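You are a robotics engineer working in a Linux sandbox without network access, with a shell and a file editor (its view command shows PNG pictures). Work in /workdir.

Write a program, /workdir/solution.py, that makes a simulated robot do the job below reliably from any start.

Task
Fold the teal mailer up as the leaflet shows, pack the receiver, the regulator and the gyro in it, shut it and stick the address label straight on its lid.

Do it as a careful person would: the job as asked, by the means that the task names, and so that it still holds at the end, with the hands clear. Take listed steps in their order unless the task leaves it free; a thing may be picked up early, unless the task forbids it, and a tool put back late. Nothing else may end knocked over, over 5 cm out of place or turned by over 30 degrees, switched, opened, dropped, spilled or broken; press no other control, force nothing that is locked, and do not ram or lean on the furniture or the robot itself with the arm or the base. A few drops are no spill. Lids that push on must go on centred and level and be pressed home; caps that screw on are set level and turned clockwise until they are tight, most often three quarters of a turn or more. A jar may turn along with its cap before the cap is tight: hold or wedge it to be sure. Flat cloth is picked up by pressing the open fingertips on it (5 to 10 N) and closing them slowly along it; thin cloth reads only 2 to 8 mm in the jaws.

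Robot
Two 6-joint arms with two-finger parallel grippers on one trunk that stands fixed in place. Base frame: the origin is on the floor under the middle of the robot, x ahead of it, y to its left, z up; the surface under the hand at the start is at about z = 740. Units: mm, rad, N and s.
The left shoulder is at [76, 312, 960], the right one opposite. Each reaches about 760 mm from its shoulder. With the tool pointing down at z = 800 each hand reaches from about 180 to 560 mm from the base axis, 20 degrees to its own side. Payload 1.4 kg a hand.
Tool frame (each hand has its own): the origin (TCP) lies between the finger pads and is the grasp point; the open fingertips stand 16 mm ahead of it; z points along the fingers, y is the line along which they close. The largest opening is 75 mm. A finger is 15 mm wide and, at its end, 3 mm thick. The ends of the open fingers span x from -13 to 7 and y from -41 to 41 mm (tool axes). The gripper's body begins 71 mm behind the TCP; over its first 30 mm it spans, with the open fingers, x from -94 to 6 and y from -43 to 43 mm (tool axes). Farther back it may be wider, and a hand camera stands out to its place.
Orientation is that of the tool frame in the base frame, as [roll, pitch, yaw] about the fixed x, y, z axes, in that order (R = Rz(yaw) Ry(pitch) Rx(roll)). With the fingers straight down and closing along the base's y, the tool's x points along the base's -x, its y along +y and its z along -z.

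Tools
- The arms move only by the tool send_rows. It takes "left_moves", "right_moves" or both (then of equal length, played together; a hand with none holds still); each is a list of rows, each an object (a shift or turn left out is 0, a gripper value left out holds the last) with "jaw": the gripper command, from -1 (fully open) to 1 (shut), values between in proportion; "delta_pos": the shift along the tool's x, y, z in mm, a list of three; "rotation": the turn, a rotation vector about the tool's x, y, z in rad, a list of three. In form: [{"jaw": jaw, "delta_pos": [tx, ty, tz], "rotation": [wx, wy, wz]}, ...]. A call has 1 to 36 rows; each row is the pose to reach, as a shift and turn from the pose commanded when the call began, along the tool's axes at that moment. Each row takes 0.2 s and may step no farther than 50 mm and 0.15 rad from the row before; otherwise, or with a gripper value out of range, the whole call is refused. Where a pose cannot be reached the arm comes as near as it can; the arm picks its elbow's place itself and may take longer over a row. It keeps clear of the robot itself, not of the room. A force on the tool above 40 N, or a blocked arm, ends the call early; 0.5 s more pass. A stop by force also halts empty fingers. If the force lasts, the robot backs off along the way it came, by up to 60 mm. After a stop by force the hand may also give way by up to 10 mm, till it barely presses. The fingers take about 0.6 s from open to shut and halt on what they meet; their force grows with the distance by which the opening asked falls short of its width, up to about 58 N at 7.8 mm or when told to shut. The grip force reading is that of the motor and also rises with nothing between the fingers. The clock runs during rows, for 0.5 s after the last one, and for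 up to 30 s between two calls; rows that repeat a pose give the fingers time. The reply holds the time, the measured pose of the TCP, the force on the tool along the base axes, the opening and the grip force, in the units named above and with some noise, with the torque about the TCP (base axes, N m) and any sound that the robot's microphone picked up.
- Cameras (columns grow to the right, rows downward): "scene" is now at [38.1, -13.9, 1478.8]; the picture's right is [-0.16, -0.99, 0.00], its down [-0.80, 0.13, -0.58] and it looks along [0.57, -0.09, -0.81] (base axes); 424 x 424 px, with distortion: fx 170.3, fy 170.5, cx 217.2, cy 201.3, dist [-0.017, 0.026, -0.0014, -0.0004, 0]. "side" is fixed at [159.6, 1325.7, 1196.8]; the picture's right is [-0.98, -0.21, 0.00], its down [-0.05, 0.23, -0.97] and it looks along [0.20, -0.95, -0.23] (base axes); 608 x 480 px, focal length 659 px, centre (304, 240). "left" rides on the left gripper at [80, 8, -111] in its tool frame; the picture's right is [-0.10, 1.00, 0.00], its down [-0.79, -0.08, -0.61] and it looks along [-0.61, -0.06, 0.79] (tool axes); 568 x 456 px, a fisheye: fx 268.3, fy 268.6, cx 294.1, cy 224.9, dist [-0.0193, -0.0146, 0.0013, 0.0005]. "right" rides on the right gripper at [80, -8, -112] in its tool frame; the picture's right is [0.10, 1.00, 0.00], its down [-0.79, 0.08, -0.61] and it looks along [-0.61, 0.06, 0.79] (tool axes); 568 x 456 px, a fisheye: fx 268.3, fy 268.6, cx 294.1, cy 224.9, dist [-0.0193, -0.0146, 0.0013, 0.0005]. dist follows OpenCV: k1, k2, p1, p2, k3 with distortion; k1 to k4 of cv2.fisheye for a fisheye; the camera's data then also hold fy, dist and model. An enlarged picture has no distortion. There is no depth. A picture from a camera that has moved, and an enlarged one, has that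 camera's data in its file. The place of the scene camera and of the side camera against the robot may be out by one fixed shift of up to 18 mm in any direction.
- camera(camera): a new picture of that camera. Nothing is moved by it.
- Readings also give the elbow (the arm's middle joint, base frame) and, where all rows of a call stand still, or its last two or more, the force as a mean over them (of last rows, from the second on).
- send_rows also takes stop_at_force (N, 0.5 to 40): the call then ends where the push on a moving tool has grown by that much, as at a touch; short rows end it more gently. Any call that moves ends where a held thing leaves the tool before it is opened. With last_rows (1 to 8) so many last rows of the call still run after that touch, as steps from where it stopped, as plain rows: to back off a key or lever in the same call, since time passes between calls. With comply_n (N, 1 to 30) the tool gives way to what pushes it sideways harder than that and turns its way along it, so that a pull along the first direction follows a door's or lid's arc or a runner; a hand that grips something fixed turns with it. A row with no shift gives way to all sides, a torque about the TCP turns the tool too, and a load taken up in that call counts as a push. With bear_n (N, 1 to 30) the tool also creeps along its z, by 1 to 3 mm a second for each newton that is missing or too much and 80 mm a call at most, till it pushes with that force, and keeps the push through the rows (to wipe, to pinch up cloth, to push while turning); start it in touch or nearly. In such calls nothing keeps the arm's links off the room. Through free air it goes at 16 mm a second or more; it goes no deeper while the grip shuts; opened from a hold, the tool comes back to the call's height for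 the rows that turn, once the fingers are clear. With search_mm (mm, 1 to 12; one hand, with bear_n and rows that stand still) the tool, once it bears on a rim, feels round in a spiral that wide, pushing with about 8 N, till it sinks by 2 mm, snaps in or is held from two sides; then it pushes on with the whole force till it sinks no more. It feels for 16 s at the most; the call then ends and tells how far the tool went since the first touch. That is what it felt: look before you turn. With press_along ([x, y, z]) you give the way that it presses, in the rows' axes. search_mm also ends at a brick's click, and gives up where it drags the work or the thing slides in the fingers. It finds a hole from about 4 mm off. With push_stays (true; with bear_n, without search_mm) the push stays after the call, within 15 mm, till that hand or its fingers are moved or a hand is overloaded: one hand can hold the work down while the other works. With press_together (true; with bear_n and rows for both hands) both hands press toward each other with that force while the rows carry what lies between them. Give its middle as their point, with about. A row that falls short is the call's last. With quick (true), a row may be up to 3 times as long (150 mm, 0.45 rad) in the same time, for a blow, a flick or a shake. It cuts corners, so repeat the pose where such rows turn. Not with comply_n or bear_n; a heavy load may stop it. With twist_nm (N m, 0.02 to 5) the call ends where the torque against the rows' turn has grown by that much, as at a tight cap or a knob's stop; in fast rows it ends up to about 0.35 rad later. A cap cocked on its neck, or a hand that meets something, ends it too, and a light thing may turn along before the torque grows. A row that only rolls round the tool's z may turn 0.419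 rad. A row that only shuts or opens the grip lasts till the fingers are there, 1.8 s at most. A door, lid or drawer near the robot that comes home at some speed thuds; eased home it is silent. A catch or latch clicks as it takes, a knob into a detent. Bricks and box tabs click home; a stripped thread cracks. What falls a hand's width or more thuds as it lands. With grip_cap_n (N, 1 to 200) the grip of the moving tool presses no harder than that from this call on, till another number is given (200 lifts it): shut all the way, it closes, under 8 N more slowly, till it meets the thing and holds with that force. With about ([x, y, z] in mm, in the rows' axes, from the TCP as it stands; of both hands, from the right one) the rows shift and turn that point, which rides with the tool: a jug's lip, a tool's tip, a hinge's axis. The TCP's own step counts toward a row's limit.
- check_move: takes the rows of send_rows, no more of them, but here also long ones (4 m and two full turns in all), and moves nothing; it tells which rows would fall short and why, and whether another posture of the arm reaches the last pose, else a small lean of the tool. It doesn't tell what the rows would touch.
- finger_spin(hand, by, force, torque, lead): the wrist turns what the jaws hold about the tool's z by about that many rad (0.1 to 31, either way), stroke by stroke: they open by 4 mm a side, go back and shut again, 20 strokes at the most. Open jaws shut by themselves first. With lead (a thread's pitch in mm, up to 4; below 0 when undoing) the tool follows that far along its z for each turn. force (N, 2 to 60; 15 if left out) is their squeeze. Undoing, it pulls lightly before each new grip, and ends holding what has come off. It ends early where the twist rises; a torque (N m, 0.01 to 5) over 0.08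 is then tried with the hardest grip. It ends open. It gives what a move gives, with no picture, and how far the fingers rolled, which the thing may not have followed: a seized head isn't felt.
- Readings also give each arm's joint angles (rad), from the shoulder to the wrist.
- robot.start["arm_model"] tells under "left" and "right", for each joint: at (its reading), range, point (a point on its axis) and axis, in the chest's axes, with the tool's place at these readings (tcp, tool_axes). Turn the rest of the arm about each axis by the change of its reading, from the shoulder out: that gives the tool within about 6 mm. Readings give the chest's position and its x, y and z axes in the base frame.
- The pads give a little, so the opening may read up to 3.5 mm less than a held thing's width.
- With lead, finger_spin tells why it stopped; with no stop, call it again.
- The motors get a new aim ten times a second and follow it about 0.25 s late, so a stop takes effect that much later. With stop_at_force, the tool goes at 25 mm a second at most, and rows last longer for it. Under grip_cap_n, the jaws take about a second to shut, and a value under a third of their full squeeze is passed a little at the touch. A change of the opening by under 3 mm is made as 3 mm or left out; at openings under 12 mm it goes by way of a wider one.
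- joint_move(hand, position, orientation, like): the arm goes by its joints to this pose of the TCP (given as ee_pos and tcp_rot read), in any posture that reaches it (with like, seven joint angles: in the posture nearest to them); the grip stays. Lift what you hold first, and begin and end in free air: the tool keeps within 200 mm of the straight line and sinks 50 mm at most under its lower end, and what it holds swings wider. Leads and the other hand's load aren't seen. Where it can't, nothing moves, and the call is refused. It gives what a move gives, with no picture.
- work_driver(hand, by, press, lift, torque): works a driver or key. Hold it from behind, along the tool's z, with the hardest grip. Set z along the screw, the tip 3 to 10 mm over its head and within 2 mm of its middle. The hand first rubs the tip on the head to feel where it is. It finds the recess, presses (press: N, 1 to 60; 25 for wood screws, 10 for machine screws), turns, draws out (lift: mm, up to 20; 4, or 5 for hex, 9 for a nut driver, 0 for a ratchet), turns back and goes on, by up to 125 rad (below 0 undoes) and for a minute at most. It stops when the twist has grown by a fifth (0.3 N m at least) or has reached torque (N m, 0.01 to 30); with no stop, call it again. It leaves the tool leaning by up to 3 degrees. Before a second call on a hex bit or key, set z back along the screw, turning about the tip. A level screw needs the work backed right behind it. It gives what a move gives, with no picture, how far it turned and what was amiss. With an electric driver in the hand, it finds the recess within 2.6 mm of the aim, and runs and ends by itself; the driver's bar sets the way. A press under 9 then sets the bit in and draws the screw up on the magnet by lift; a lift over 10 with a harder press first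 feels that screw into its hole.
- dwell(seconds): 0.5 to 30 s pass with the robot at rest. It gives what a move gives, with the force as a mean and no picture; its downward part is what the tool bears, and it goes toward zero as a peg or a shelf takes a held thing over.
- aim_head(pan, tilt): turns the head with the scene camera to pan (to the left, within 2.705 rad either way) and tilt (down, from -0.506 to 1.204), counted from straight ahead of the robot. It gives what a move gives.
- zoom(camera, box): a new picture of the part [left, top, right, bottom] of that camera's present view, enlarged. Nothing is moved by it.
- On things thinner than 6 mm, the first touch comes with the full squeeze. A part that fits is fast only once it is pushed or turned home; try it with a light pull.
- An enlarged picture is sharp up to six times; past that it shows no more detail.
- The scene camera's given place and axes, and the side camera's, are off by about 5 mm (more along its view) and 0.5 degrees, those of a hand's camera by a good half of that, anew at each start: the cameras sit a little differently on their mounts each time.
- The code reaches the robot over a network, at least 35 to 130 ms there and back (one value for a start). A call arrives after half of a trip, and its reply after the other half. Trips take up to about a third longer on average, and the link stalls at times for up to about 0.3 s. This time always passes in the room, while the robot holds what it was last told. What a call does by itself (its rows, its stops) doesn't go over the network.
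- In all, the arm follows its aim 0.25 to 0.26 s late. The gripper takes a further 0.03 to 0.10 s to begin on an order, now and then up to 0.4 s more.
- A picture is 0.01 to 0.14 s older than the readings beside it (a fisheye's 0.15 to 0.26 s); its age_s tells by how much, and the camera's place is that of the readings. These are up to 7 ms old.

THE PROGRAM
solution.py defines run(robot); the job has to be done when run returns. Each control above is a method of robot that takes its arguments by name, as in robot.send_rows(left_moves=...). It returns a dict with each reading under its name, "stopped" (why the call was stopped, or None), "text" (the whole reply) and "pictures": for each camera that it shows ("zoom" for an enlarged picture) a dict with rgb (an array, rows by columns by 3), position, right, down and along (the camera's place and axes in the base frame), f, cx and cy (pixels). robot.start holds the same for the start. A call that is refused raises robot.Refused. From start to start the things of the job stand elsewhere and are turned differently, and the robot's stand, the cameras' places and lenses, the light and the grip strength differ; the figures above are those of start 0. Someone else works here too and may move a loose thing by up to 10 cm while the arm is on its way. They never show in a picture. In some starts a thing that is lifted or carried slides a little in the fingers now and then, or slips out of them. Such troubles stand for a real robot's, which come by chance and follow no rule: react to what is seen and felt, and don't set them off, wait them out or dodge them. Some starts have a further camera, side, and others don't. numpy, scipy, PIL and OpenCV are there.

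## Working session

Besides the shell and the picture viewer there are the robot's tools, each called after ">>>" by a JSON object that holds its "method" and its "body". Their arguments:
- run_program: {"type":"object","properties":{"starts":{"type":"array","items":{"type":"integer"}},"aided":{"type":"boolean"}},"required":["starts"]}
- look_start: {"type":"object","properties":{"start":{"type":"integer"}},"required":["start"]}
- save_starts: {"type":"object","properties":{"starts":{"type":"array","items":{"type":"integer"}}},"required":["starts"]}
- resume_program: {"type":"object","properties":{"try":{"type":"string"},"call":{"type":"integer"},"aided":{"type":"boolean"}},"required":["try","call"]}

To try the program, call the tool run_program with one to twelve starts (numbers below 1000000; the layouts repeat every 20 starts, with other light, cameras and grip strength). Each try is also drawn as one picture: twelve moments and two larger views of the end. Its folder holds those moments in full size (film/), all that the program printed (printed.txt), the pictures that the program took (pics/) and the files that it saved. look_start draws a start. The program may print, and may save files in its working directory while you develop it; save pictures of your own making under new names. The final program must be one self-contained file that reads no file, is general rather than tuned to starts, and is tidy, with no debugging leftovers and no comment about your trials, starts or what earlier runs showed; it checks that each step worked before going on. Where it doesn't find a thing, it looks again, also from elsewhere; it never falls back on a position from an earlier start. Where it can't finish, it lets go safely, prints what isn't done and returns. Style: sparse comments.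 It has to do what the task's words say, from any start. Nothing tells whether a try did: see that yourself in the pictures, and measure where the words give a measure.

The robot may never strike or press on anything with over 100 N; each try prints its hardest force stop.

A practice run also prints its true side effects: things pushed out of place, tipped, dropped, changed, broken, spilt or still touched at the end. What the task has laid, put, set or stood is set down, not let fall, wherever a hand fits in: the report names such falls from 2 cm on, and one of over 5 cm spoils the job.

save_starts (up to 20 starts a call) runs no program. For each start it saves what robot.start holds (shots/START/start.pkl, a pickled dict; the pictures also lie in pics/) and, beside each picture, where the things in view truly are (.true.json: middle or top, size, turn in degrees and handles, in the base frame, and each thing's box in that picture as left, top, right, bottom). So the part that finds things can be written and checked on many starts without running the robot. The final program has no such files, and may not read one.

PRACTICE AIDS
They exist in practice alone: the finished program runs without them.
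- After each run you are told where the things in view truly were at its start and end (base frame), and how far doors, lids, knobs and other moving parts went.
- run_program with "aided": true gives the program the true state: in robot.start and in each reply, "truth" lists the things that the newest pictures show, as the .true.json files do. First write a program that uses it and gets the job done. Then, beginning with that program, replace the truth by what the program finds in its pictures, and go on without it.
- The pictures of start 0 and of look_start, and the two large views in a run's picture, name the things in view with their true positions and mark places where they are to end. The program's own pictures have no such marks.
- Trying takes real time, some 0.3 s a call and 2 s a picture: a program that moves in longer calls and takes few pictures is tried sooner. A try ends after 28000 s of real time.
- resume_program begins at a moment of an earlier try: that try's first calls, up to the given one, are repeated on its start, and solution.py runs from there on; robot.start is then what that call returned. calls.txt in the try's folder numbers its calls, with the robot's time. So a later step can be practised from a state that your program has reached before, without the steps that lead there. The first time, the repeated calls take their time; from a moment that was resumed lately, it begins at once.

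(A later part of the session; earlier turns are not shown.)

```bash
cd /workdir; ls; ls dev; cat mk; wc -l dev/*.py; cat dev/core.py
```

```text
__pycache__
dev
dump.py
dump2.py
mk
mont
pics
runs
shots
solution.py
start0
box.py
cal.py
core.py
d1.py
devlib.py
dry.py
e.py
e1.py
e2.py
e3.py
e4.py
e5.py
e6.py
geo.py
lag.py
lay.py
lg.py
lib0.py
mkcal.py
ortho.py
pnp.pkl
pnp.py
steps.py
t1.py
t10.py
t11.py
t12.py
t2.py
t3.py
t4.py
t5.py
t6.py
t7.py
t8.py
t9.py
#!/bin/bash
# mk exp.py [run call]
cd /workdir; { cat dev/core.py dev/box.py dev/cal.py; if [ -n "$2" ]; then echo "STATE = '$(base64 -w0 runs/$(printf %03d $2)_*/state$3.pkl)'"; else echo "STATE = None"; fi; cat dev/devlib.py dev/steps.py $1; } > solution.py; python3 -m py_compile solution.py
   51 dev/box.py
    1 dev/cal.py
  271 dev/core.py
    6 dev/d1.py
   43 dev/devlib.py
   98 dev/dry.py
   10 dev/e.py
   22 dev/e1.py
   17 dev/e2.py
   39 dev/e3.py
   14 dev/e4.py
   37 dev/e5.py
   26 dev/e6.py
   62 dev/geo.py
   17 dev/lag.py
   23 dev/lay.py
    5 dev/lg.py
   98 dev/lib0.py
   18 dev/mkcal.py
   15 dev/ortho.py
   84 dev/pnp.py
  222 dev/steps.py
   13 dev/t1.py
   13 dev/t10.py
   17 dev/t11.py
   12 dev/t12.py
   43 dev/t2.py
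   31 dev/t3.py
   48 dev/t4.py
   25 dev/t5.py
   17 dev/t6.py
   11 dev/t7.py
   17 dev/t8.py
   15 dev/t9.py
 1441 total
import numpy as np
import cv2
from scipy.ndimage import map_coordinates
from scipy.optimize import least_squares
from scipy.spatial.transform import Rotation

HANDS = ('right', 'left')
SIGN = {'right': 1, 'left': -1}
TABLE = 740.0
TIP = np.array([0.0, 0.0, 16.0])


def V(*v):
    return np.array(v, float)


def unit(v):
    v = np.asarray(v, float)
    return v / np.linalg.norm(v, axis=-1, keepdims=True)


def rx(a):
    c, s = np.cos(a), np.sin(a)
    return np.array([[1, 0, 0], [0, c, -s], [0, s, c]])


def ry(a):
    c, s = np.cos(a), np.sin(a)
    return np.array([[c, 0, s], [0, 1, 0], [-s, 0, c]])


def rz(a):
    c, s = np.cos(a), np.sin(a)
    return np.array([[c, -s, 0], [s, c, 0], [0, 0, 1]])


def turn(w):
    return cv2.Rodrigues(np.array(w, float))[0]


def turn_of(R):
    return Rotation.from_matrix(R).as_rotvec()


def ori(z, x):
    """The tool's axes, from where its fingers point and the side its camera is on."""
    z = unit(z)
    x = unit(np.asarray(x, float) - z * np.dot(x, z))
    return np.stack([x, np.cross(z, x), z], 1)


def cosd(a):
    return np.cos(np.radians(a))


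def sind(a):
    return np.sin(np.radians(a))


# ---------------------------------------------------------------- arms

class Arm:
    """Kinematics of one arm, and the map between its readings and its true pose."""
    UPPER, FORE, BEND, WRIST, FLANGE = 264.0, 252.4, 0.24, 74.0, V(44, 0, 166.3)
    LOW = V(-2.583, -1.535, 0.30, -1.535, 0.035, -2.059)
    HIGH = V(3.019, 2.059, 3.054, 1.535, 3.106, 2.059)
    FRICTION = np.radians([0.2, 0.7, 0.42, 0.28, 0.42, 0.38])
    STIFF = V(80, 80, 80, 11, 11, 11) * 1000
    # joint offsets, base shift, base tilt, camera shift, camera turn
    SPREAD = np.r_[[0.04] * 6, [4.0] * 3, [0.006] * 3, [3.0] * 3, [0.004] * 3]

    def __init__(self, hand):
        self.hand, self.sign = hand, SIGN[hand]
        self.root = V(60, -300 * self.sign, 960)
        self.cal = np.zeros(18)
        self.slack = np.zeros(6)
        self.trim = np.zeros(6)
        self.push = np.zeros(3)
        self.sent = self.goal = self.drive = self.q = None

    def fk(self, q, links=False):
        R = rz(self.sign * q[0])
        shoulder = self.root + R[:, 0] * 20
        elbow = shoulder + R @ V(np.sin(q[1]), 0, np.cos(q[1])) * self.UPPER
        a = q[1] + q[2] - self.BEND
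        wrist = elbow + R @ V(np.sin(a), 0, np.cos(a)) * self.FORE
        R = R @ ry(q[1] + q[2] + q[3])
        hub, motor = wrist + R[:, 2] * self.WRIST, R[:, 0]
        R = R @ rx(self.sign * (q[4] - np.pi / 2)) @ rz(self.sign * q[5])
        p = hub + R @ self.FLANGE
        return (p, R, shoulder, elbow, wrist, hub, motor) if links else (p, R)

    def ik(self, p, R):
        """Joint angles for a pose, and how far they stay from their ends (rad)."""
        w = p - R @ self.FLANGE - self.root
        yaw = np.arctan2(w[1], w[0])
        Q = rz(-yaw) @ R
        pitch = np.arctan2(Q[0, 2], Q[2, 2]) % (2 * np.pi)
        Q = ry(-pitch) @ Q
        swing = np.arctan2(-Q[1, 2], Q[2, 2])
        Q = rx(-swing) @ Q
        u = np.hypot(w[0], w[1]) - 20 - self.WRIST * np.sin(pitch)
        v = w[2] - self.WRIST * np.cos(pitch)
        c = (u * u + v * v - self.UPPER ** 2 - self.FORE ** 2) / (2 * self.UPPER * self.FORE)
        e = np.arccos(np.clip(c, -1, 1))
        lift = np.arctan2(u, v) - np.arctan2(self.FORE * np.sin(e), self.UPPER + self.FORE * np.cos(e))
        q = V(self.sign * yaw, lift, e + self.BEND, pitch - lift - e - self.BEND,
              np.pi / 2 + self.sign * swing, self.sign * np.arctan2(Q[1, 0], Q[0, 0]))
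        return q, min((q - self.LOW).min(), (self.HIGH - q).min()) - max(c - 1, 0) * 2

    def jacobian(self, q):
        """How the fingertips move with each joint."""
        p, R, shoulder, elbow, wrist, hub, motor = self.fk(q, True)
        across = rz(self.sign * q[0])[:, 1]
        axes = np.array([V(0, 0, self.sign), across, across, across, motor * self.sign, R[:, 2] * self.sign])
        return np.cross(axes, p + R @ TIP - np.array([self.root, shoulder, elbow, wrist, hub, hub])).T

    def true(self, q, cal=None):
        cal = self.cal if cal is None else cal
        p, R = self.fk(q + cal[:6])
        B = turn(cal[9:12])
        return self.root + cal[6:9] + B @ (p - self.root), B @ R

    def solve(self, p, R):
        """The readings at which the tool truly has this pose."""
        B = turn(self.cal[9:12])
        q, _ = self.ik(self.root + B.T @ (p - self.root - self.cal[6:9]), B.T @ R)
        q = q - self.cal[:6]
        return q, min((q - self.LOW).min(), (self.HIGH - q).min())


def project(cam, P):
    d = (np.asarray(P, float) - cam['p']) @ cam['R']
    x, y, z = d[..., 0], d[..., 1], d[..., 2]
    k = cam['dist']
    if cam['fisheye']:
        r = np.hypot(x, y) + 1e-9
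        t = np.arctan2(r, z)
        s = np.minimum(t, 1.5) ** 2
        t = t * (1 + s * (k[0] + s * (k[1] + s * (k[2] + s * k[3]))))
        x, y = x * t / r, y * t / r
    else:
        z = np.maximum(z, 1e-3)
        x, y = x / z, y / z
        if k is not None:
            s = np.minimum(x * x + y * y, 4)
            g = 1 + s * (k[0] + s * (k[1] + s * k[4]))
            x, y = (x * g + 2 * k[2] * x * y + k[3] * (s + 2 * x * x),
                    y * g + k[2] * (s + 2 * y * y) + 2 * k[3] * x * y)
    return np.stack([cam['cx'] + cam['f'] * x, cam['cy'] + cam['fy'] * y], -1)


def camera_of(pic):
    R = Rotation.from_matrix(np.stack([pic['right'], pic['down'], pic['along']], 1)).as_matrix()
    return dict(rgb=np.asarray(pic['rgb']), p=V(*pic['position']), R=R, f=pic['f'], fy=pic.get('fy', pic['f']),
                cx=pic['cx'], cy=pic['cy'], dist=pic.get('dist'), fisheye=pic.get('model') == 'fisheye')


class Motion:
    """Moves both hands along paths of true poses."""

    def __init__(self, robot):
        self.robot = robot
        self.arm = {h: Arm(h) for h in HANDS}
        self.note(robot.start)
        for h in HANDS:
            self.resync(h)

    def note(self, reply):
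        if 'left_ee_pos' in reply:
            self.reply = reply
            for h, arm in self.arm.items():
                arm.read = (V(*reply[h + '_ee_pos']), Rotation.from_euler('xyz', reply[h + '_tcp_rot']).as_matrix())
                arm.q = arm.ik(*arm.read)[0]
        return reply

    def call(self, name, **args):
        return self.note(getattr(self.robot, name)(**args))

    def resync(self, h):
        arm = self.arm[h]
        arm.sent, arm.goal, arm.drive = arm.read, arm.q, arm.q
        arm.slack, arm.trim, arm.push = np.zeros(6), np.zeros(6), np.zeros(3)

    def pose(self, h):
        """True pose of the fingertips."""
        p, R = self.arm[h].true(self.arm[h].q)
        return p + R @ TIP, R

    def aim(self, h):
        p, R = self.arm[h].true(self.arm[h].goal)
        return p + R @ TIP, R

    def width(self, h):
        return self.reply[h + '_gripper_width']

    def move(self, paths, speed=200.0, rate=0.6, **extra):
        """paths: for each hand a list of (fingertip place, axes, jaw, force); None keeps a value."""
        at = {h: (*self.aim(h), self.arm[h].push) for h in paths}
        steps = {h: [] for h in paths}
        for k in range(max(len(w) for w in paths.values())):
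            legs, n = {}, 1
            for h, way in paths.items():
                p, R, jaw, F = (*way[min(k, len(way) - 1)], None, None, None)[:4]
                p, R, F = (old if new is None else np.asarray(new, float) for old, new in zip(at[h], (p, R, F)))
                spin = turn_of(at[h][1].T @ R)
                legs[h] = (p, R, F, spin, jaw)
                n = max(n, np.linalg.norm(p - at[h][0]) / (0.2 * speed), np.linalg.norm(spin) / (0.2 * rate),
                        np.linalg.norm(F - at[h][2]) / 2)
            n = int(np.ceil(n - 1e-6))
            for h, (p, R, F, spin, jaw) in legs.items():
                p0, R0, F0 = at[h]
                for t in np.arange(1, n + 1) / n:
                    Q = R0 @ turn(spin * t)
                    q, _ = self.arm[h].solve(p0 + (p - p0) * t - Q @ TIP, Q)
                    steps[h].append((q, jaw, F0 + (F - F0) * t))
                at[h] = (p, R, F)
        return self.play(steps, **extra)

    def travel(self, goals, speed=250.0):
        """Goes by the joints, through free air, to these poses (fingertip place, axes, jaw)."""
        ends = {h: self.arm[h].solve(p - R @ TIP, R)[0] for h, (p, R, _) in goals.items()}
        n = 1
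        for h, q in ends.items():
            way = [self.arm[h].fk(u) for u in np.linspace(self.arm[h].goal, q, 21)]
            for (p0, R0), (p1, R1) in zip(way, way[1:]):
                n = max(n, 20 * np.linalg.norm(p1 - p0) / (0.2 * min(speed, 200)), 20 * np.linalg.norm(turn_of(R0.T @ R1)) / 0.11)
        n = int(np.ceil(n)) + 1
        return self.play({h: [(u, goals[h][2], np.zeros(3)) for u in np.linspace(self.arm[h].goal, q, n + 1)[1:]]
                          for h, q in ends.items()})

    def settle(self, *hands):
        """Takes up the sag of arms that stand in free air."""
        for h in hands:
            arm = self.arm[h]
            arm.trim = np.clip(arm.trim + 0.7 * (arm.goal - arm.q), -0.02, 0.02)

    def drives(self, h, seq):
        """Joint commands that make up for friction and give the force asked at the fingertips."""
        arm = self.arm[h]
        out = [(arm.ik(*arm.sent)[0], None)]
        for q, jaw, force in seq:
            drive = q + arm.jacobian(q).T @ force / arm.STIFF
            arm.slack = np.clip(arm.slack + (drive - arm.drive) / 0.004, -1, 1)
            arm.goal, arm.drive, arm.push = q, drive, force
            out.append((np.clip(drive + arm.slack * arm.FRICTION + arm.trim, arm.LOW + 0.003, arm.HIGH - 0.003), jaw))
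        return out

    def play(self, steps, **extra):
        drives = {h: self.drives(h, seq) for h, seq in steps.items()}
        poses = {h: [] for h in steps}
        for k in range(1, len(next(iter(drives.values())))):
            ends = [(self.arm[h].fk(d[k - 1][0]), self.arm[h].fk(d[k][0])) for h, d in drives.items()]
            n = 1 + int(max(max(np.linalg.norm(b[0] - a[0]) / 46, np.linalg.norm(turn_of(a[1].T @ b[1])) / 0.14) for a, b in ends))
            for h, d in drives.items():
                poses[h] += [(*self.arm[h].fk(q), d[k][1]) for q in np.linspace(d[k - 1][0], d[k][0], n + 1)[1:]]
        for first in range(0, len(next(iter(poses.values()))), 36):
            args = {}
            for h, seq in poses.items():
                p0, R0 = self.arm[h].sent
                args[h + '_moves'] = [{'delta_pos': (R0.T @ (p - p0)).tolist(), 'rotation': turn_of(R0.T @ R).tolist(),
                                       **({} if jaw is None else {'jaw': float(jaw)})} for p, R, jaw in seq[first:first + 36]]
                self.arm[h].sent = seq[first:first + 36][-1][:2]
            reply = self.call('send_rows', **args, **extra)
            if reply['stopped'] or 'hand out of reach' in reply['text']:
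                for h in HANDS if reply['stopped'] else steps:
                    self.resync(h)
                return False
        return True
```

```bash
cd /workdir; cat dev/box.py; cat dev/devlib.py; cat dev/steps.py
```

```text
# ---------------------------------------------------------------- the mailer
# Its frame: the middle of the base on the table, x along it to the right, y toward the lid.

CARD = 3.0
FRONT, SIDE, EAR, LID, TUCK, WING, TOP, INNER = 56.5, 93.2, 90.0, 119.1, 228.4, 83.0, 156.3, 163.05


def both(half):
    return half + [(-x, y) for x, y in half[::-1]]


def make_panels():
    """For each panel: its parent, a point of its crease, the way it extends, its flat outline."""
    ear = [(90, 60), (138.6, 60), (142.2, 63.5), (142.2, 101.5), (117.4, 115.4), (90, 117.5)]
    wing = [(83, 121.5), (95, 125), (108, 132), (121, 145.3), (135.4, 167.8), (135.4, 203), (83, 221.7)]
    panels = {
        'base': (None, (0, 0), (0, 1), both([(SIDE, -FRONT), (SIDE, FRONT)])),
        'front': ('base', (0, -FRONT), (0, -1), both([(4, -109), (10, -114), (11, -119.3), (90, -119.3), (90, -FRONT)])),
        'back': ('base', (0, FRONT), (0, 1), both([(90, FRONT), (90, LID)])),
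        'lid': ('back', (0, LID), (0, 1), both([(82.7, LID), (82.7, TUCK)])),
        'tuck': ('lid', (0, TUCK), (0, 1), both([(77, TUCK), (77, 266), (74.5, 275), (67, 282.5), (58, 285)]))}
    for s, tag in ((1, '+'), (-1, '-')):
        for name, parent, at, outline in (
                ('front ear', 'front', EAR, [(x, -y) for x, y in ear[::-1]]), ('back ear', 'back', EAR, ear),
                ('wing', 'lid', WING, wing),
                ('outer', 'base', SIDE, [(SIDE, -56.8), (TOP, -56.8), (TOP, 56.8), (SIDE, 56.8)]),
                ('top', 'outer' + tag, TOP, [(TOP, -53.3), (INNER, -53.3), (INNER, 53.3), (TOP, 53.3)]),
                ('inner', 'top' + tag, INNER, [(INNER, -53.3), (224, -50.7), (224, 50.7), (INNER, 53.3)])):
            panels[name + tag] = (parent, (s * at, 0), (s, 0), [(s * x, y) for x, y in outline[::s]])
    return panels


PANELS = make_panels()


def fold(angles):
    """For each panel the turn and shift that take its flat points to their places."""
    frames = {}
    for name, (parent, at, way, _) in PANELS.items():
        R, t = frames.get(parent, (np.eye(3), np.zeros(3)))
        Q = turn(V(way[1], -way[0], 0) * np.radians(angles.get(name, 0)))
        c = V(*at, CARD / 2)
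        frames[name] = (R @ Q, t + R @ (c - Q @ c))
    return frames


def folded(panel, point, angles):
    R, t = fold(angles)[panel]
    return R @ V(*point) + t


import pickle, base64
np.set_printoptions(precision=1, suppress=True, linewidth=200)
SHORT = {'front wall':'F','back wall':'B','lid':'L','right outer wall':'Ro','right wall top':'Rt','right inner wall':'Ri','left outer wall':'Lo','left wall top':'Lt','left inner wall':'Li','right front ear':'Rfe','left front ear':'Lfe','right back ear':'Rbe','left back ear':'Lbe','right lid wing':'Rw','left lid wing':'Lw','tuck flap':'T'}
class Base(Motion):
    def __init__(s, robot):
        s.log = []; s.T = {}; s.n = 0
        super().__init__(robot)
        if STATE:
            st = pickle.loads(base64.b64decode(STATE))
            for h in HANDS: s.arm[h].__dict__.update(st['arm'][h])
            s.O, s.M, s.cams, s.n = st['O'], st['M'], st['cams'], st['n']
        else:
            s.frame(); s.cams = {k: camera_of(v) for k, v in robot.start['pictures'].items()}
            for c in s.cams.values(): c.pop('rgb')
            key = tuple(s.T['teal mailer']['centre'][:2])
            for h in HANDS:
                if key in CAL: s.arm[h].cal = V(*CAL[key][h])
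    def mark(s):
        pickle.dump(dict(arm={h: s.arm[h].__dict__ for h in HANDS}, O=s.O, M=s.M, cams=s.cams, n=s.n), open(f'state{s.n}.pkl', 'wb')); print('MARK', s.n)
    def note(s, r):
        for t in r.get('truth', []): s.T[t['name'].replace('teal mailer ', '')] = t
        return super().note(r)
    def call(s, name, **k):
        r = super().call(name, **k); s.n += 1; s.log.append((name, k, r))
        e = ' | '.join(l for l in r['text'].split('\n') if not l.startswith(('left_', 'right_', 'clock', 'chest', 'head', 'left joints allow', 'right joints allow', 'stops so far')))
        if e and name not in ('zoom', 'camera'): print(f'[{s.n}]  !', e[:250])
        return r
    def frame(s):
        m = s.T['teal mailer']; s.O = V(m['centre'][0], m['centre'][1], 740); s.M = rz(np.radians(m['yaw']))
    def tip(s, sd, k=0): return V(sd,1,1)*(s.M.T@(s.aim(HANDS[::sd][k])[0]-s.O))
    def st(s, sd, tag='', both=False):
        tr = {t['name'].replace('teal mailer ', ''): t for t in s.reply.get('truth', [])}
        m = tr.get('teal mailer'); S = V(sd,1,1); I = lambda v: ','.join(f'{x:.0f}' for x in np.round(v)+0.)
        mm = '' if m is None else f"box {I(s.M.T@(V(*m['centre'])-s.O))} {m['yaw']-np.degrees(np.arctan2(s.M[1,0], s.M[0,0])):.0f}" + (f" t{m['tilt']}" if m['tilt'] else '')
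        o = ''
        for h in HANDS[::sd][:1+both]:
            o += f" {h[0]} {I(S*(s.M.T@(s.pose(h)[0]-s.O)))} d {I(S*(s.M.T@(s.aim(h)[0]-s.pose(h)[0])))} F {I(S*(s.M.T@V(*s.reply[h+'_force'])))}" + (f" w{s.width(h):.0f}" if s.width(h) > 1 else '')
        print(f'[{s.n}]', tag, o, mm, ' '.join(f"{SHORT.get(n, n)}={t['now']:.0f}" for n, t in tr.items() if 'now' in t and abs(t['now']) > 1.5))
    def lk(s, cam, P, half):
        c = s.cams[cam]; u = project(c, s.O+s.M@V(*P)); half *= c['f']/np.linalg.norm(s.O+s.M@V(*P)-c['p'])
        return s.call('zoom', camera=cam, box=[float(u[0]-half), float(u[1]-half), float(u[0]+half), float(u[1]+half)])
    def cam(s, c): return s.call('camera', camera=c)
    def save(s): s.mark(); pickle.dump(s.log, open('log.pkl', 'wb'))
# ---------------------------------------------------------------- the job
# Steps are written for the right hand at work and the left one holding; s = -1 mirrors them.

SHUT, OPEN = 1.0, -1.0
UP = V(0, 0, 1)
FREE = (0, 0, 0)


def finger_edges():
    back = np.arange(0, 72, 2.0)
    slope, thick = np.interp(back, (0, 48, 59, 69), (-6, -48, -60, -94)), np.interp(back, (0, 28, 76), (3, 7, 25))
    return np.vstack([np.stack([x + 0 * back, y, -back], 1) for x in (slope, 6.5) for y in (thick, 0 * back)])


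FINGER = finger_edges()


def jaw_for(width):
    return 1 - width / 37.5


def at(p=None, R=None, jaw=None, F=None):
    return p, R, jaw, F


def corner(R, way):
    """From the middle of the shut fingertips to their corner that lies farthest this way."""
    return R @ (np.tanh(8 * (R.T @ V(*way))) * V(6.5, 3, 0))


def blend(x, keys, values):
    return V(*[np.interp(x, keys, column) for column in np.transpose(values)])


def behind(panel, point, angles, R, force=0.0):
    """The shut fingers just touching a panel's outer face, their tips at this point of it."""
    Q, t = fold(angles)[panel]
    P = np.vstack([FINGER, FINGER * V(1, -1, 1)]) @ R.T @ Q + V(*point, 0)
    outline = np.array(PANELS[panel][3], np.float32)
    depth = max(z for x, y, z in P if cv2.pointPolygonTest(outline, (x, y), True) > -1)
    return at(Q @ V(*point, -depth) + t, R, SHUT, force * Q[:, 2])


class Job(Base):
    def hands(self, s):
        return HANDS[::s]

    def world(self, s, point):
        p, R, jaw, F = (*point, None, None, None)[:4]
        M = self.M * V(s, 1, 1)
        return (None if p is None else self.O + M @ V(*p), None if R is None else M @ R * V(1, s, 1), jaw,
                None if F is None else M @ V(*F))

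    def go(self, s, work=None, hold=None, speed=180.0, rate=0.65, **extra):
        paths = {h: [self.world(s, w) for w in (way if isinstance(way, list) else [way])]
                 for h, way in zip(self.hands(s), (work, hold)) if way is not None}
        return self.move(paths, speed, rate, **extra)

    def fly(self, s, work=None, hold=None):
        return self.travel({h: self.world(s, w)[:3] for h, w in zip(self.hands(s), (work, hold)) if w is not None})

    def wait(self, seconds):
        self.call('dwell', seconds=seconds)

    def press(self, s, p, R, jaw, force, via=(), work=None):
        """Brings the holding hand down on a point and has it press there."""
        p = V(*p) - corner(R, -UP)
        self.go(s, work, [at(F=FREE), *via, at(p + UP * 28, R, jaw), at(p + UP * 11)])
        self.go(s, hold=[at(p - UP), at(F=-force * UP)], speed=16)

    def off(self, s, height):
        """The holding hand's place, lifted to this height."""
        return at(self.tip(s, 1) * V(1, 1, 0) + UP * height)

    def pry(self, s, panel, edge, R, push, lift, top):
        """Stands one finger pad against a flap's edge, pushes toward its crease and rises till it stays up."""
        out = V(*PANELS[panel][2], 0)
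        lead = -30 * R[:, 1] * np.sign(R[:, 1] @ out) + UP * 5 * abs(R[2, 0])
        start = V(*edge) + lead + 9 * out
        self.go(s, [at(start + UP * 45, R, jaw_for(60)), at(start + UP * 11)])
        self.settle(self.hands(s)[0])
        self.go(s, [at(start - UP), at(F=-2 * UP), at(V(*edge) + lead - UP, F=-1.5 * out - 2 * UP)], speed=13)
        brace = lambda f: at(F=0.5 * f * out - 18 * UP)
        ramp = np.linspace(2, push, 5)
        way = [at(F=-f * out - 3 * UP) for f in ramp]
        for a in np.linspace(0, top, 8)[1:]:
            along, across = out * cosd(a) + UP * sind(a), UP * cosd(a) - out * sind(a)
            way.append(at(folded(panel, edge, {panel: a}) + lead, F=lift * min(a / 14, 1) * across - push * along))
        self.go(s, way, [brace(f) for f in ramp], speed=30)
        self.st(s, 'pried')  #D
        back = folded(panel, edge, {panel: top / 2}) + lead
        self.go(s, [at(back, F=FREE), at(back + 10 * out + 25 * UP)], brace(0), speed=80)
        self.st(s, 'free')  #D

    def pinch_wing(self):
        R, H = ori((-0.09, 0.12, -1), (0, -1, 0)), ori((0.45, 0.35, -1), (-0.45, -0.35, 0))
        self.fly(1, at((115, 183, 80), R, jaw_for(60)), at((-40, 160, 80), H, OPEN))
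        self.press(1, (-40, 160, CARD), H, OPEN, 18)
        self.pry(1, 'wing+', (135.4, 183, 0), R, 12, 4, 52)
        L = self.grip(0)[1]
        low = V(124, 184, 3) + 30 * L[:, 1] * np.sign(L[2, 1])
        self.go(1, [at(low + V(30, 0, 35), L), at(low + V(30, 0, 0))], speed=100)
        self.go(1, [at(low), self.grip(0), at(jaw=SHUT)], speed=50, grip_cap_n=20)
        self.st(1, 'pinch')  #D

    def grip(self, back, front=0, across=0, along=0):
        """The pose of the hand that pinches the wing, with the base tipped up about the front crease."""
        B, c, a = rx(np.radians(front)), V(0, -FRONT, 0), back + front
        Q, t = fold({'back': back, 'wing+': np.interp(a, (80, 110), (55, 30))})['wing+']
        R = B @ Q @ rz(np.radians(min(a * 0.75 - 15, 54))) @ ori((-1, 0, 0), (0, -1, 0))
        return at(c + B @ (Q @ V(121, 184, CARD / 2) + t - c) + 10 * R[:, 2], R, F=rx(np.radians(a)) @ V(0, along, across))

    def lift_lid(self):
        self.press(1, (-55, 0, CARD), ori((0.5, 0.1, -1), (-1, 0, 0)), SHUT, 16, [self.off(1, 28)])
        self.go(1, [self.grip(a, 0, 3) for a in np.linspace(0, 86, 9)[1:]], speed=80)
        self.wait(4)
        self.st(1, 'top')  #D
        self.go(1, [self.grip(a) for a in (74, 62, 50)], speed=90)
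        self.go(1, hold=[at(F=FREE), self.off(1, 30)])
        self.st(1, 'rest')  #D

    def carry(self, O, M):
        O0, M0, spin, ways = self.O, self.M, turn_of(self.M.T @ M), {h: [] for h in HANDS}
        held = self.tip(1, 1), self.M.T @ self.aim('left')[1]
        for t in np.linspace(0, 1, 5)[1:]:
            self.O, self.M = O0 + (O - O0) * t, M0 @ turn(spin * t)
            ways['right'].append(self.world(1, self.grip(50)))
            ways['left'].append(self.world(1, held))
        self.move(ways, speed=70)
        self.st(1, 'carried')  #D

    def break_front(self):
        self.press(1, (40, -76, CARD), ori((0.45, 0.35, -1), (-1, 0, 0)), SHUT, 17)
        self.go(1, [self.grip(52, f, 0.5, 2.5) for f in range(10, 61, 10)], speed=80)
        self.wait(4)
        self.st(1, 'top')  #D
        self.go(1, [self.grip(58, 46, 0.7), self.grip(56, 35), at(jaw=OPEN), at()], speed=80)
        self.go(1, [at(self.tip(1) - 55 * self.grip(56, 35)[1][:, 2]), at(jaw=SHUT)], grip_cap_n=200)
        self.go(1, hold=[at(F=FREE), at((40, -74, 20))], speed=15)
        self.go(1, at((170, -40, 150), ori((-1, 0.35, -1), (1, -1, 0))), [at((30, -75, 60)), at((-110, -40, 90))])
        self.st(1, 'free')  #D

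    def crease_front(self, rest):
        def push(a, force=0):
            R = ori(blend(a, (40, 130), [(-1, 0.3, -1.2), (-1, 0.4, -1.2)]), blend(a, (40, 130), [(1, -0.5, 0), (1, -2, 0)]))
            p, R, jaw, F = behind('front', (-40, -107), {'front': a}, R, force)
            return at(p, R, jaw, F + force * V(-0.3, 0, 0))
        start = push(rest)[0] + V(0, -12, 0)
        self.press(1, (-112, 29, CARD), ori((0.55, 0, -1), (-1, 0, 0)), jaw_for(44), 20, work=[at(start + UP * 70, push(rest)[1], SHUT)])
        self.go(1, at(start))
        self.go(1, [push(a, np.interp(a, (rest, rest * 1.8), (0, 12))) for a in np.linspace(rest, 140, 9)], speed=40)
        self.wait(6)
        self.st(1, 'over', True)  #D
        self.go(1, [push(120, 5), push(100, 1), push(82), push(68), at(push(68)[0] + V(30, 0, 70))], speed=90)
        self.st(1, 'free')  #D

    def crease_back(self, rest):
        def push(a, force=0, clear=0):
            R = ori(blend(a, (50, 90, 120, 150), [(-1, 0.45, -0.6), (-1, 0.1, -0.8), (-1, 0, -1), (-1, -0.1, -1.5)]), (0, -1, 0))
            p, R, jaw, F = behind('tuck', (56, 238), {'back': a}, R, force)
            return at(p + V(clear, 0, 0), R, jaw, F)
        self.press(1, (-190, 0, CARD), ori((0.55, 0, -1), (-1, 0, 0)), OPEN, 18, [self.off(1, 28)], work=[at((160, -20, 150)), push(75, 0, 100)])
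        self.go(1, [push(rest - 9, 0, 60), push(rest - 9)], speed=120)
        self.go(1, [push(a, np.interp(a, (rest, rest * 1.8), (0, 3))) for a in np.linspace(rest, 141, 11)], speed=110)
        self.wait(6)
        self.st(1, 'over')  #D
        self.go(1, [push(a) for a in range(128, 69, -14)] + [push(72, 0, 95)], speed=140)
        self.st(1, 'free')  #D

    def hold_base(self, s, via, work=None):
        self.press(s, (-15, -5, CARD), ori((0.5, 0, -1), (-1, 0, 0)), jaw_for(54), 18, via, work)

    def fold_ear(self, s, wall):
        def push(e, force=0):
            if wall == 'front':
                R = ori((-0.6, 0.25, -1), blend(e, (0, 150), [(1, -0.3, 0), (1, -0.3, 0)]))
            else:
                R = ori(blend(e, (0, 60, 150), [(-1, 0, -0.8), (-1, 0.45, -0.9), (-0.55, 0.75, -1)]),
                        blend(e, (0, 60, 150), [(0.3, -1, 0), (1, -0.7, 0), (1, 0, 0)]))
            return behind(wall + ' ear+', (126, 84 if wall == 'back' else -84), {wall: 80, wall + ' ear+': e}, R, force)
        start = push(-18)
        self.go(s, [at(start[0] + (V(40, 0, 60) if wall == 'back' else V(10, 0, 70)), start[1], SHUT), start])
        self.go(s, [push(e, np.clip(e / 5, 0, 2.2)) for e in range(0, 157, 13)], speed=60)
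        self.wait(4)
        self.st(s, wall)  #D
        self.go(s, [push(e) for e in (130, 105, 80, 65)] + [at(push(65)[0] + V(45, -10, 55))], speed=100)
        self.st(s, 'free')  #D

    def roll_side(self, s):
        R = ori((-0.09, 0, -1), (0, -1, 0))
        self.go(s, at((200, 0, 70), R, jaw_for(60)))
        self.pry(s, 'outer+', (224, 0, 0), R, 7, 2, 50)
        self.mark()  #D
        def lift(a, force=0):
            R = ori(blend(a, (30, 90), [(-0.5, 0.2, -1), (-0.25, 0.6, -1)]), (0, -1, 0))
            return behind('inner+', (np.interp(a, (30, 80), (216, 207)), -10), {'outer+': a}, R, force)
        self.go(s, [at(lift(18)[0] + V(25, 0, 45), lift(18)[1], SHUT), at(lift(18)[0] + V(25, 0, 0)), lift(18)])
        self.go(s, [lift(a, np.interp(a, (20, 45), (0, 1.4))) for a in range(27, 91, 9)], speed=70)
        self.wait(3)
        self.st(s, 'up')  #D
        self.mark()  #D
        def bend(a, force, width, lean):
            R = ori((-lean, 0.6, -1), (0, -1, 0))
            Q, t = fold({'outer+': 90, 'top+': a / 2, 'inner+': a / 2})['inner+']
            tip = Q @ V(207, -10, 0) + t - corner(R, Q[:, 2]) * V(0, 1, 1) - 1.5 * Q[:, 2] * V(1, 0, 0)
            if width is None:
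                width = max(96 - tip[0], 0)
            return at(tip + R[:, 1] * np.sign(R[0, 1]) * width / 2, R, jaw_for(width), force)
        for a in range(15, 136, 15):
            w = np.interp(a, (0, 60, 105, 135), (0, 75, 70, 48))
            self.go(s, bend(a, np.interp(a, (0, 120), (3.3, 4)) * blend(a, (0, 90, 135), [(-1, 0, -0.2), (0, 0, -1), (0.2, 0, -1)]), w, np.interp(a, (0, 120), (0.25, 0))), speed=50)
            self.st(s, a)  #D
        self.mark()  #D
        for a in (150, 165, 180):
            self.go(s, bend(a, (0, 0, -3), None, 0), speed=40)
            self.st(s, a)  #D
        self.go(s, [at(jaw=SHUT)] * 2)
        self.go(s, at(F=(0, 0, -12)))
        self.st(s, 'shut')  #D
        self.go(s, [at(F=FREE), at(jaw=jaw_for(35)), at(self.tip(s) + V(0, -30, 70))])
        self.st(s, 'free')  #D
```

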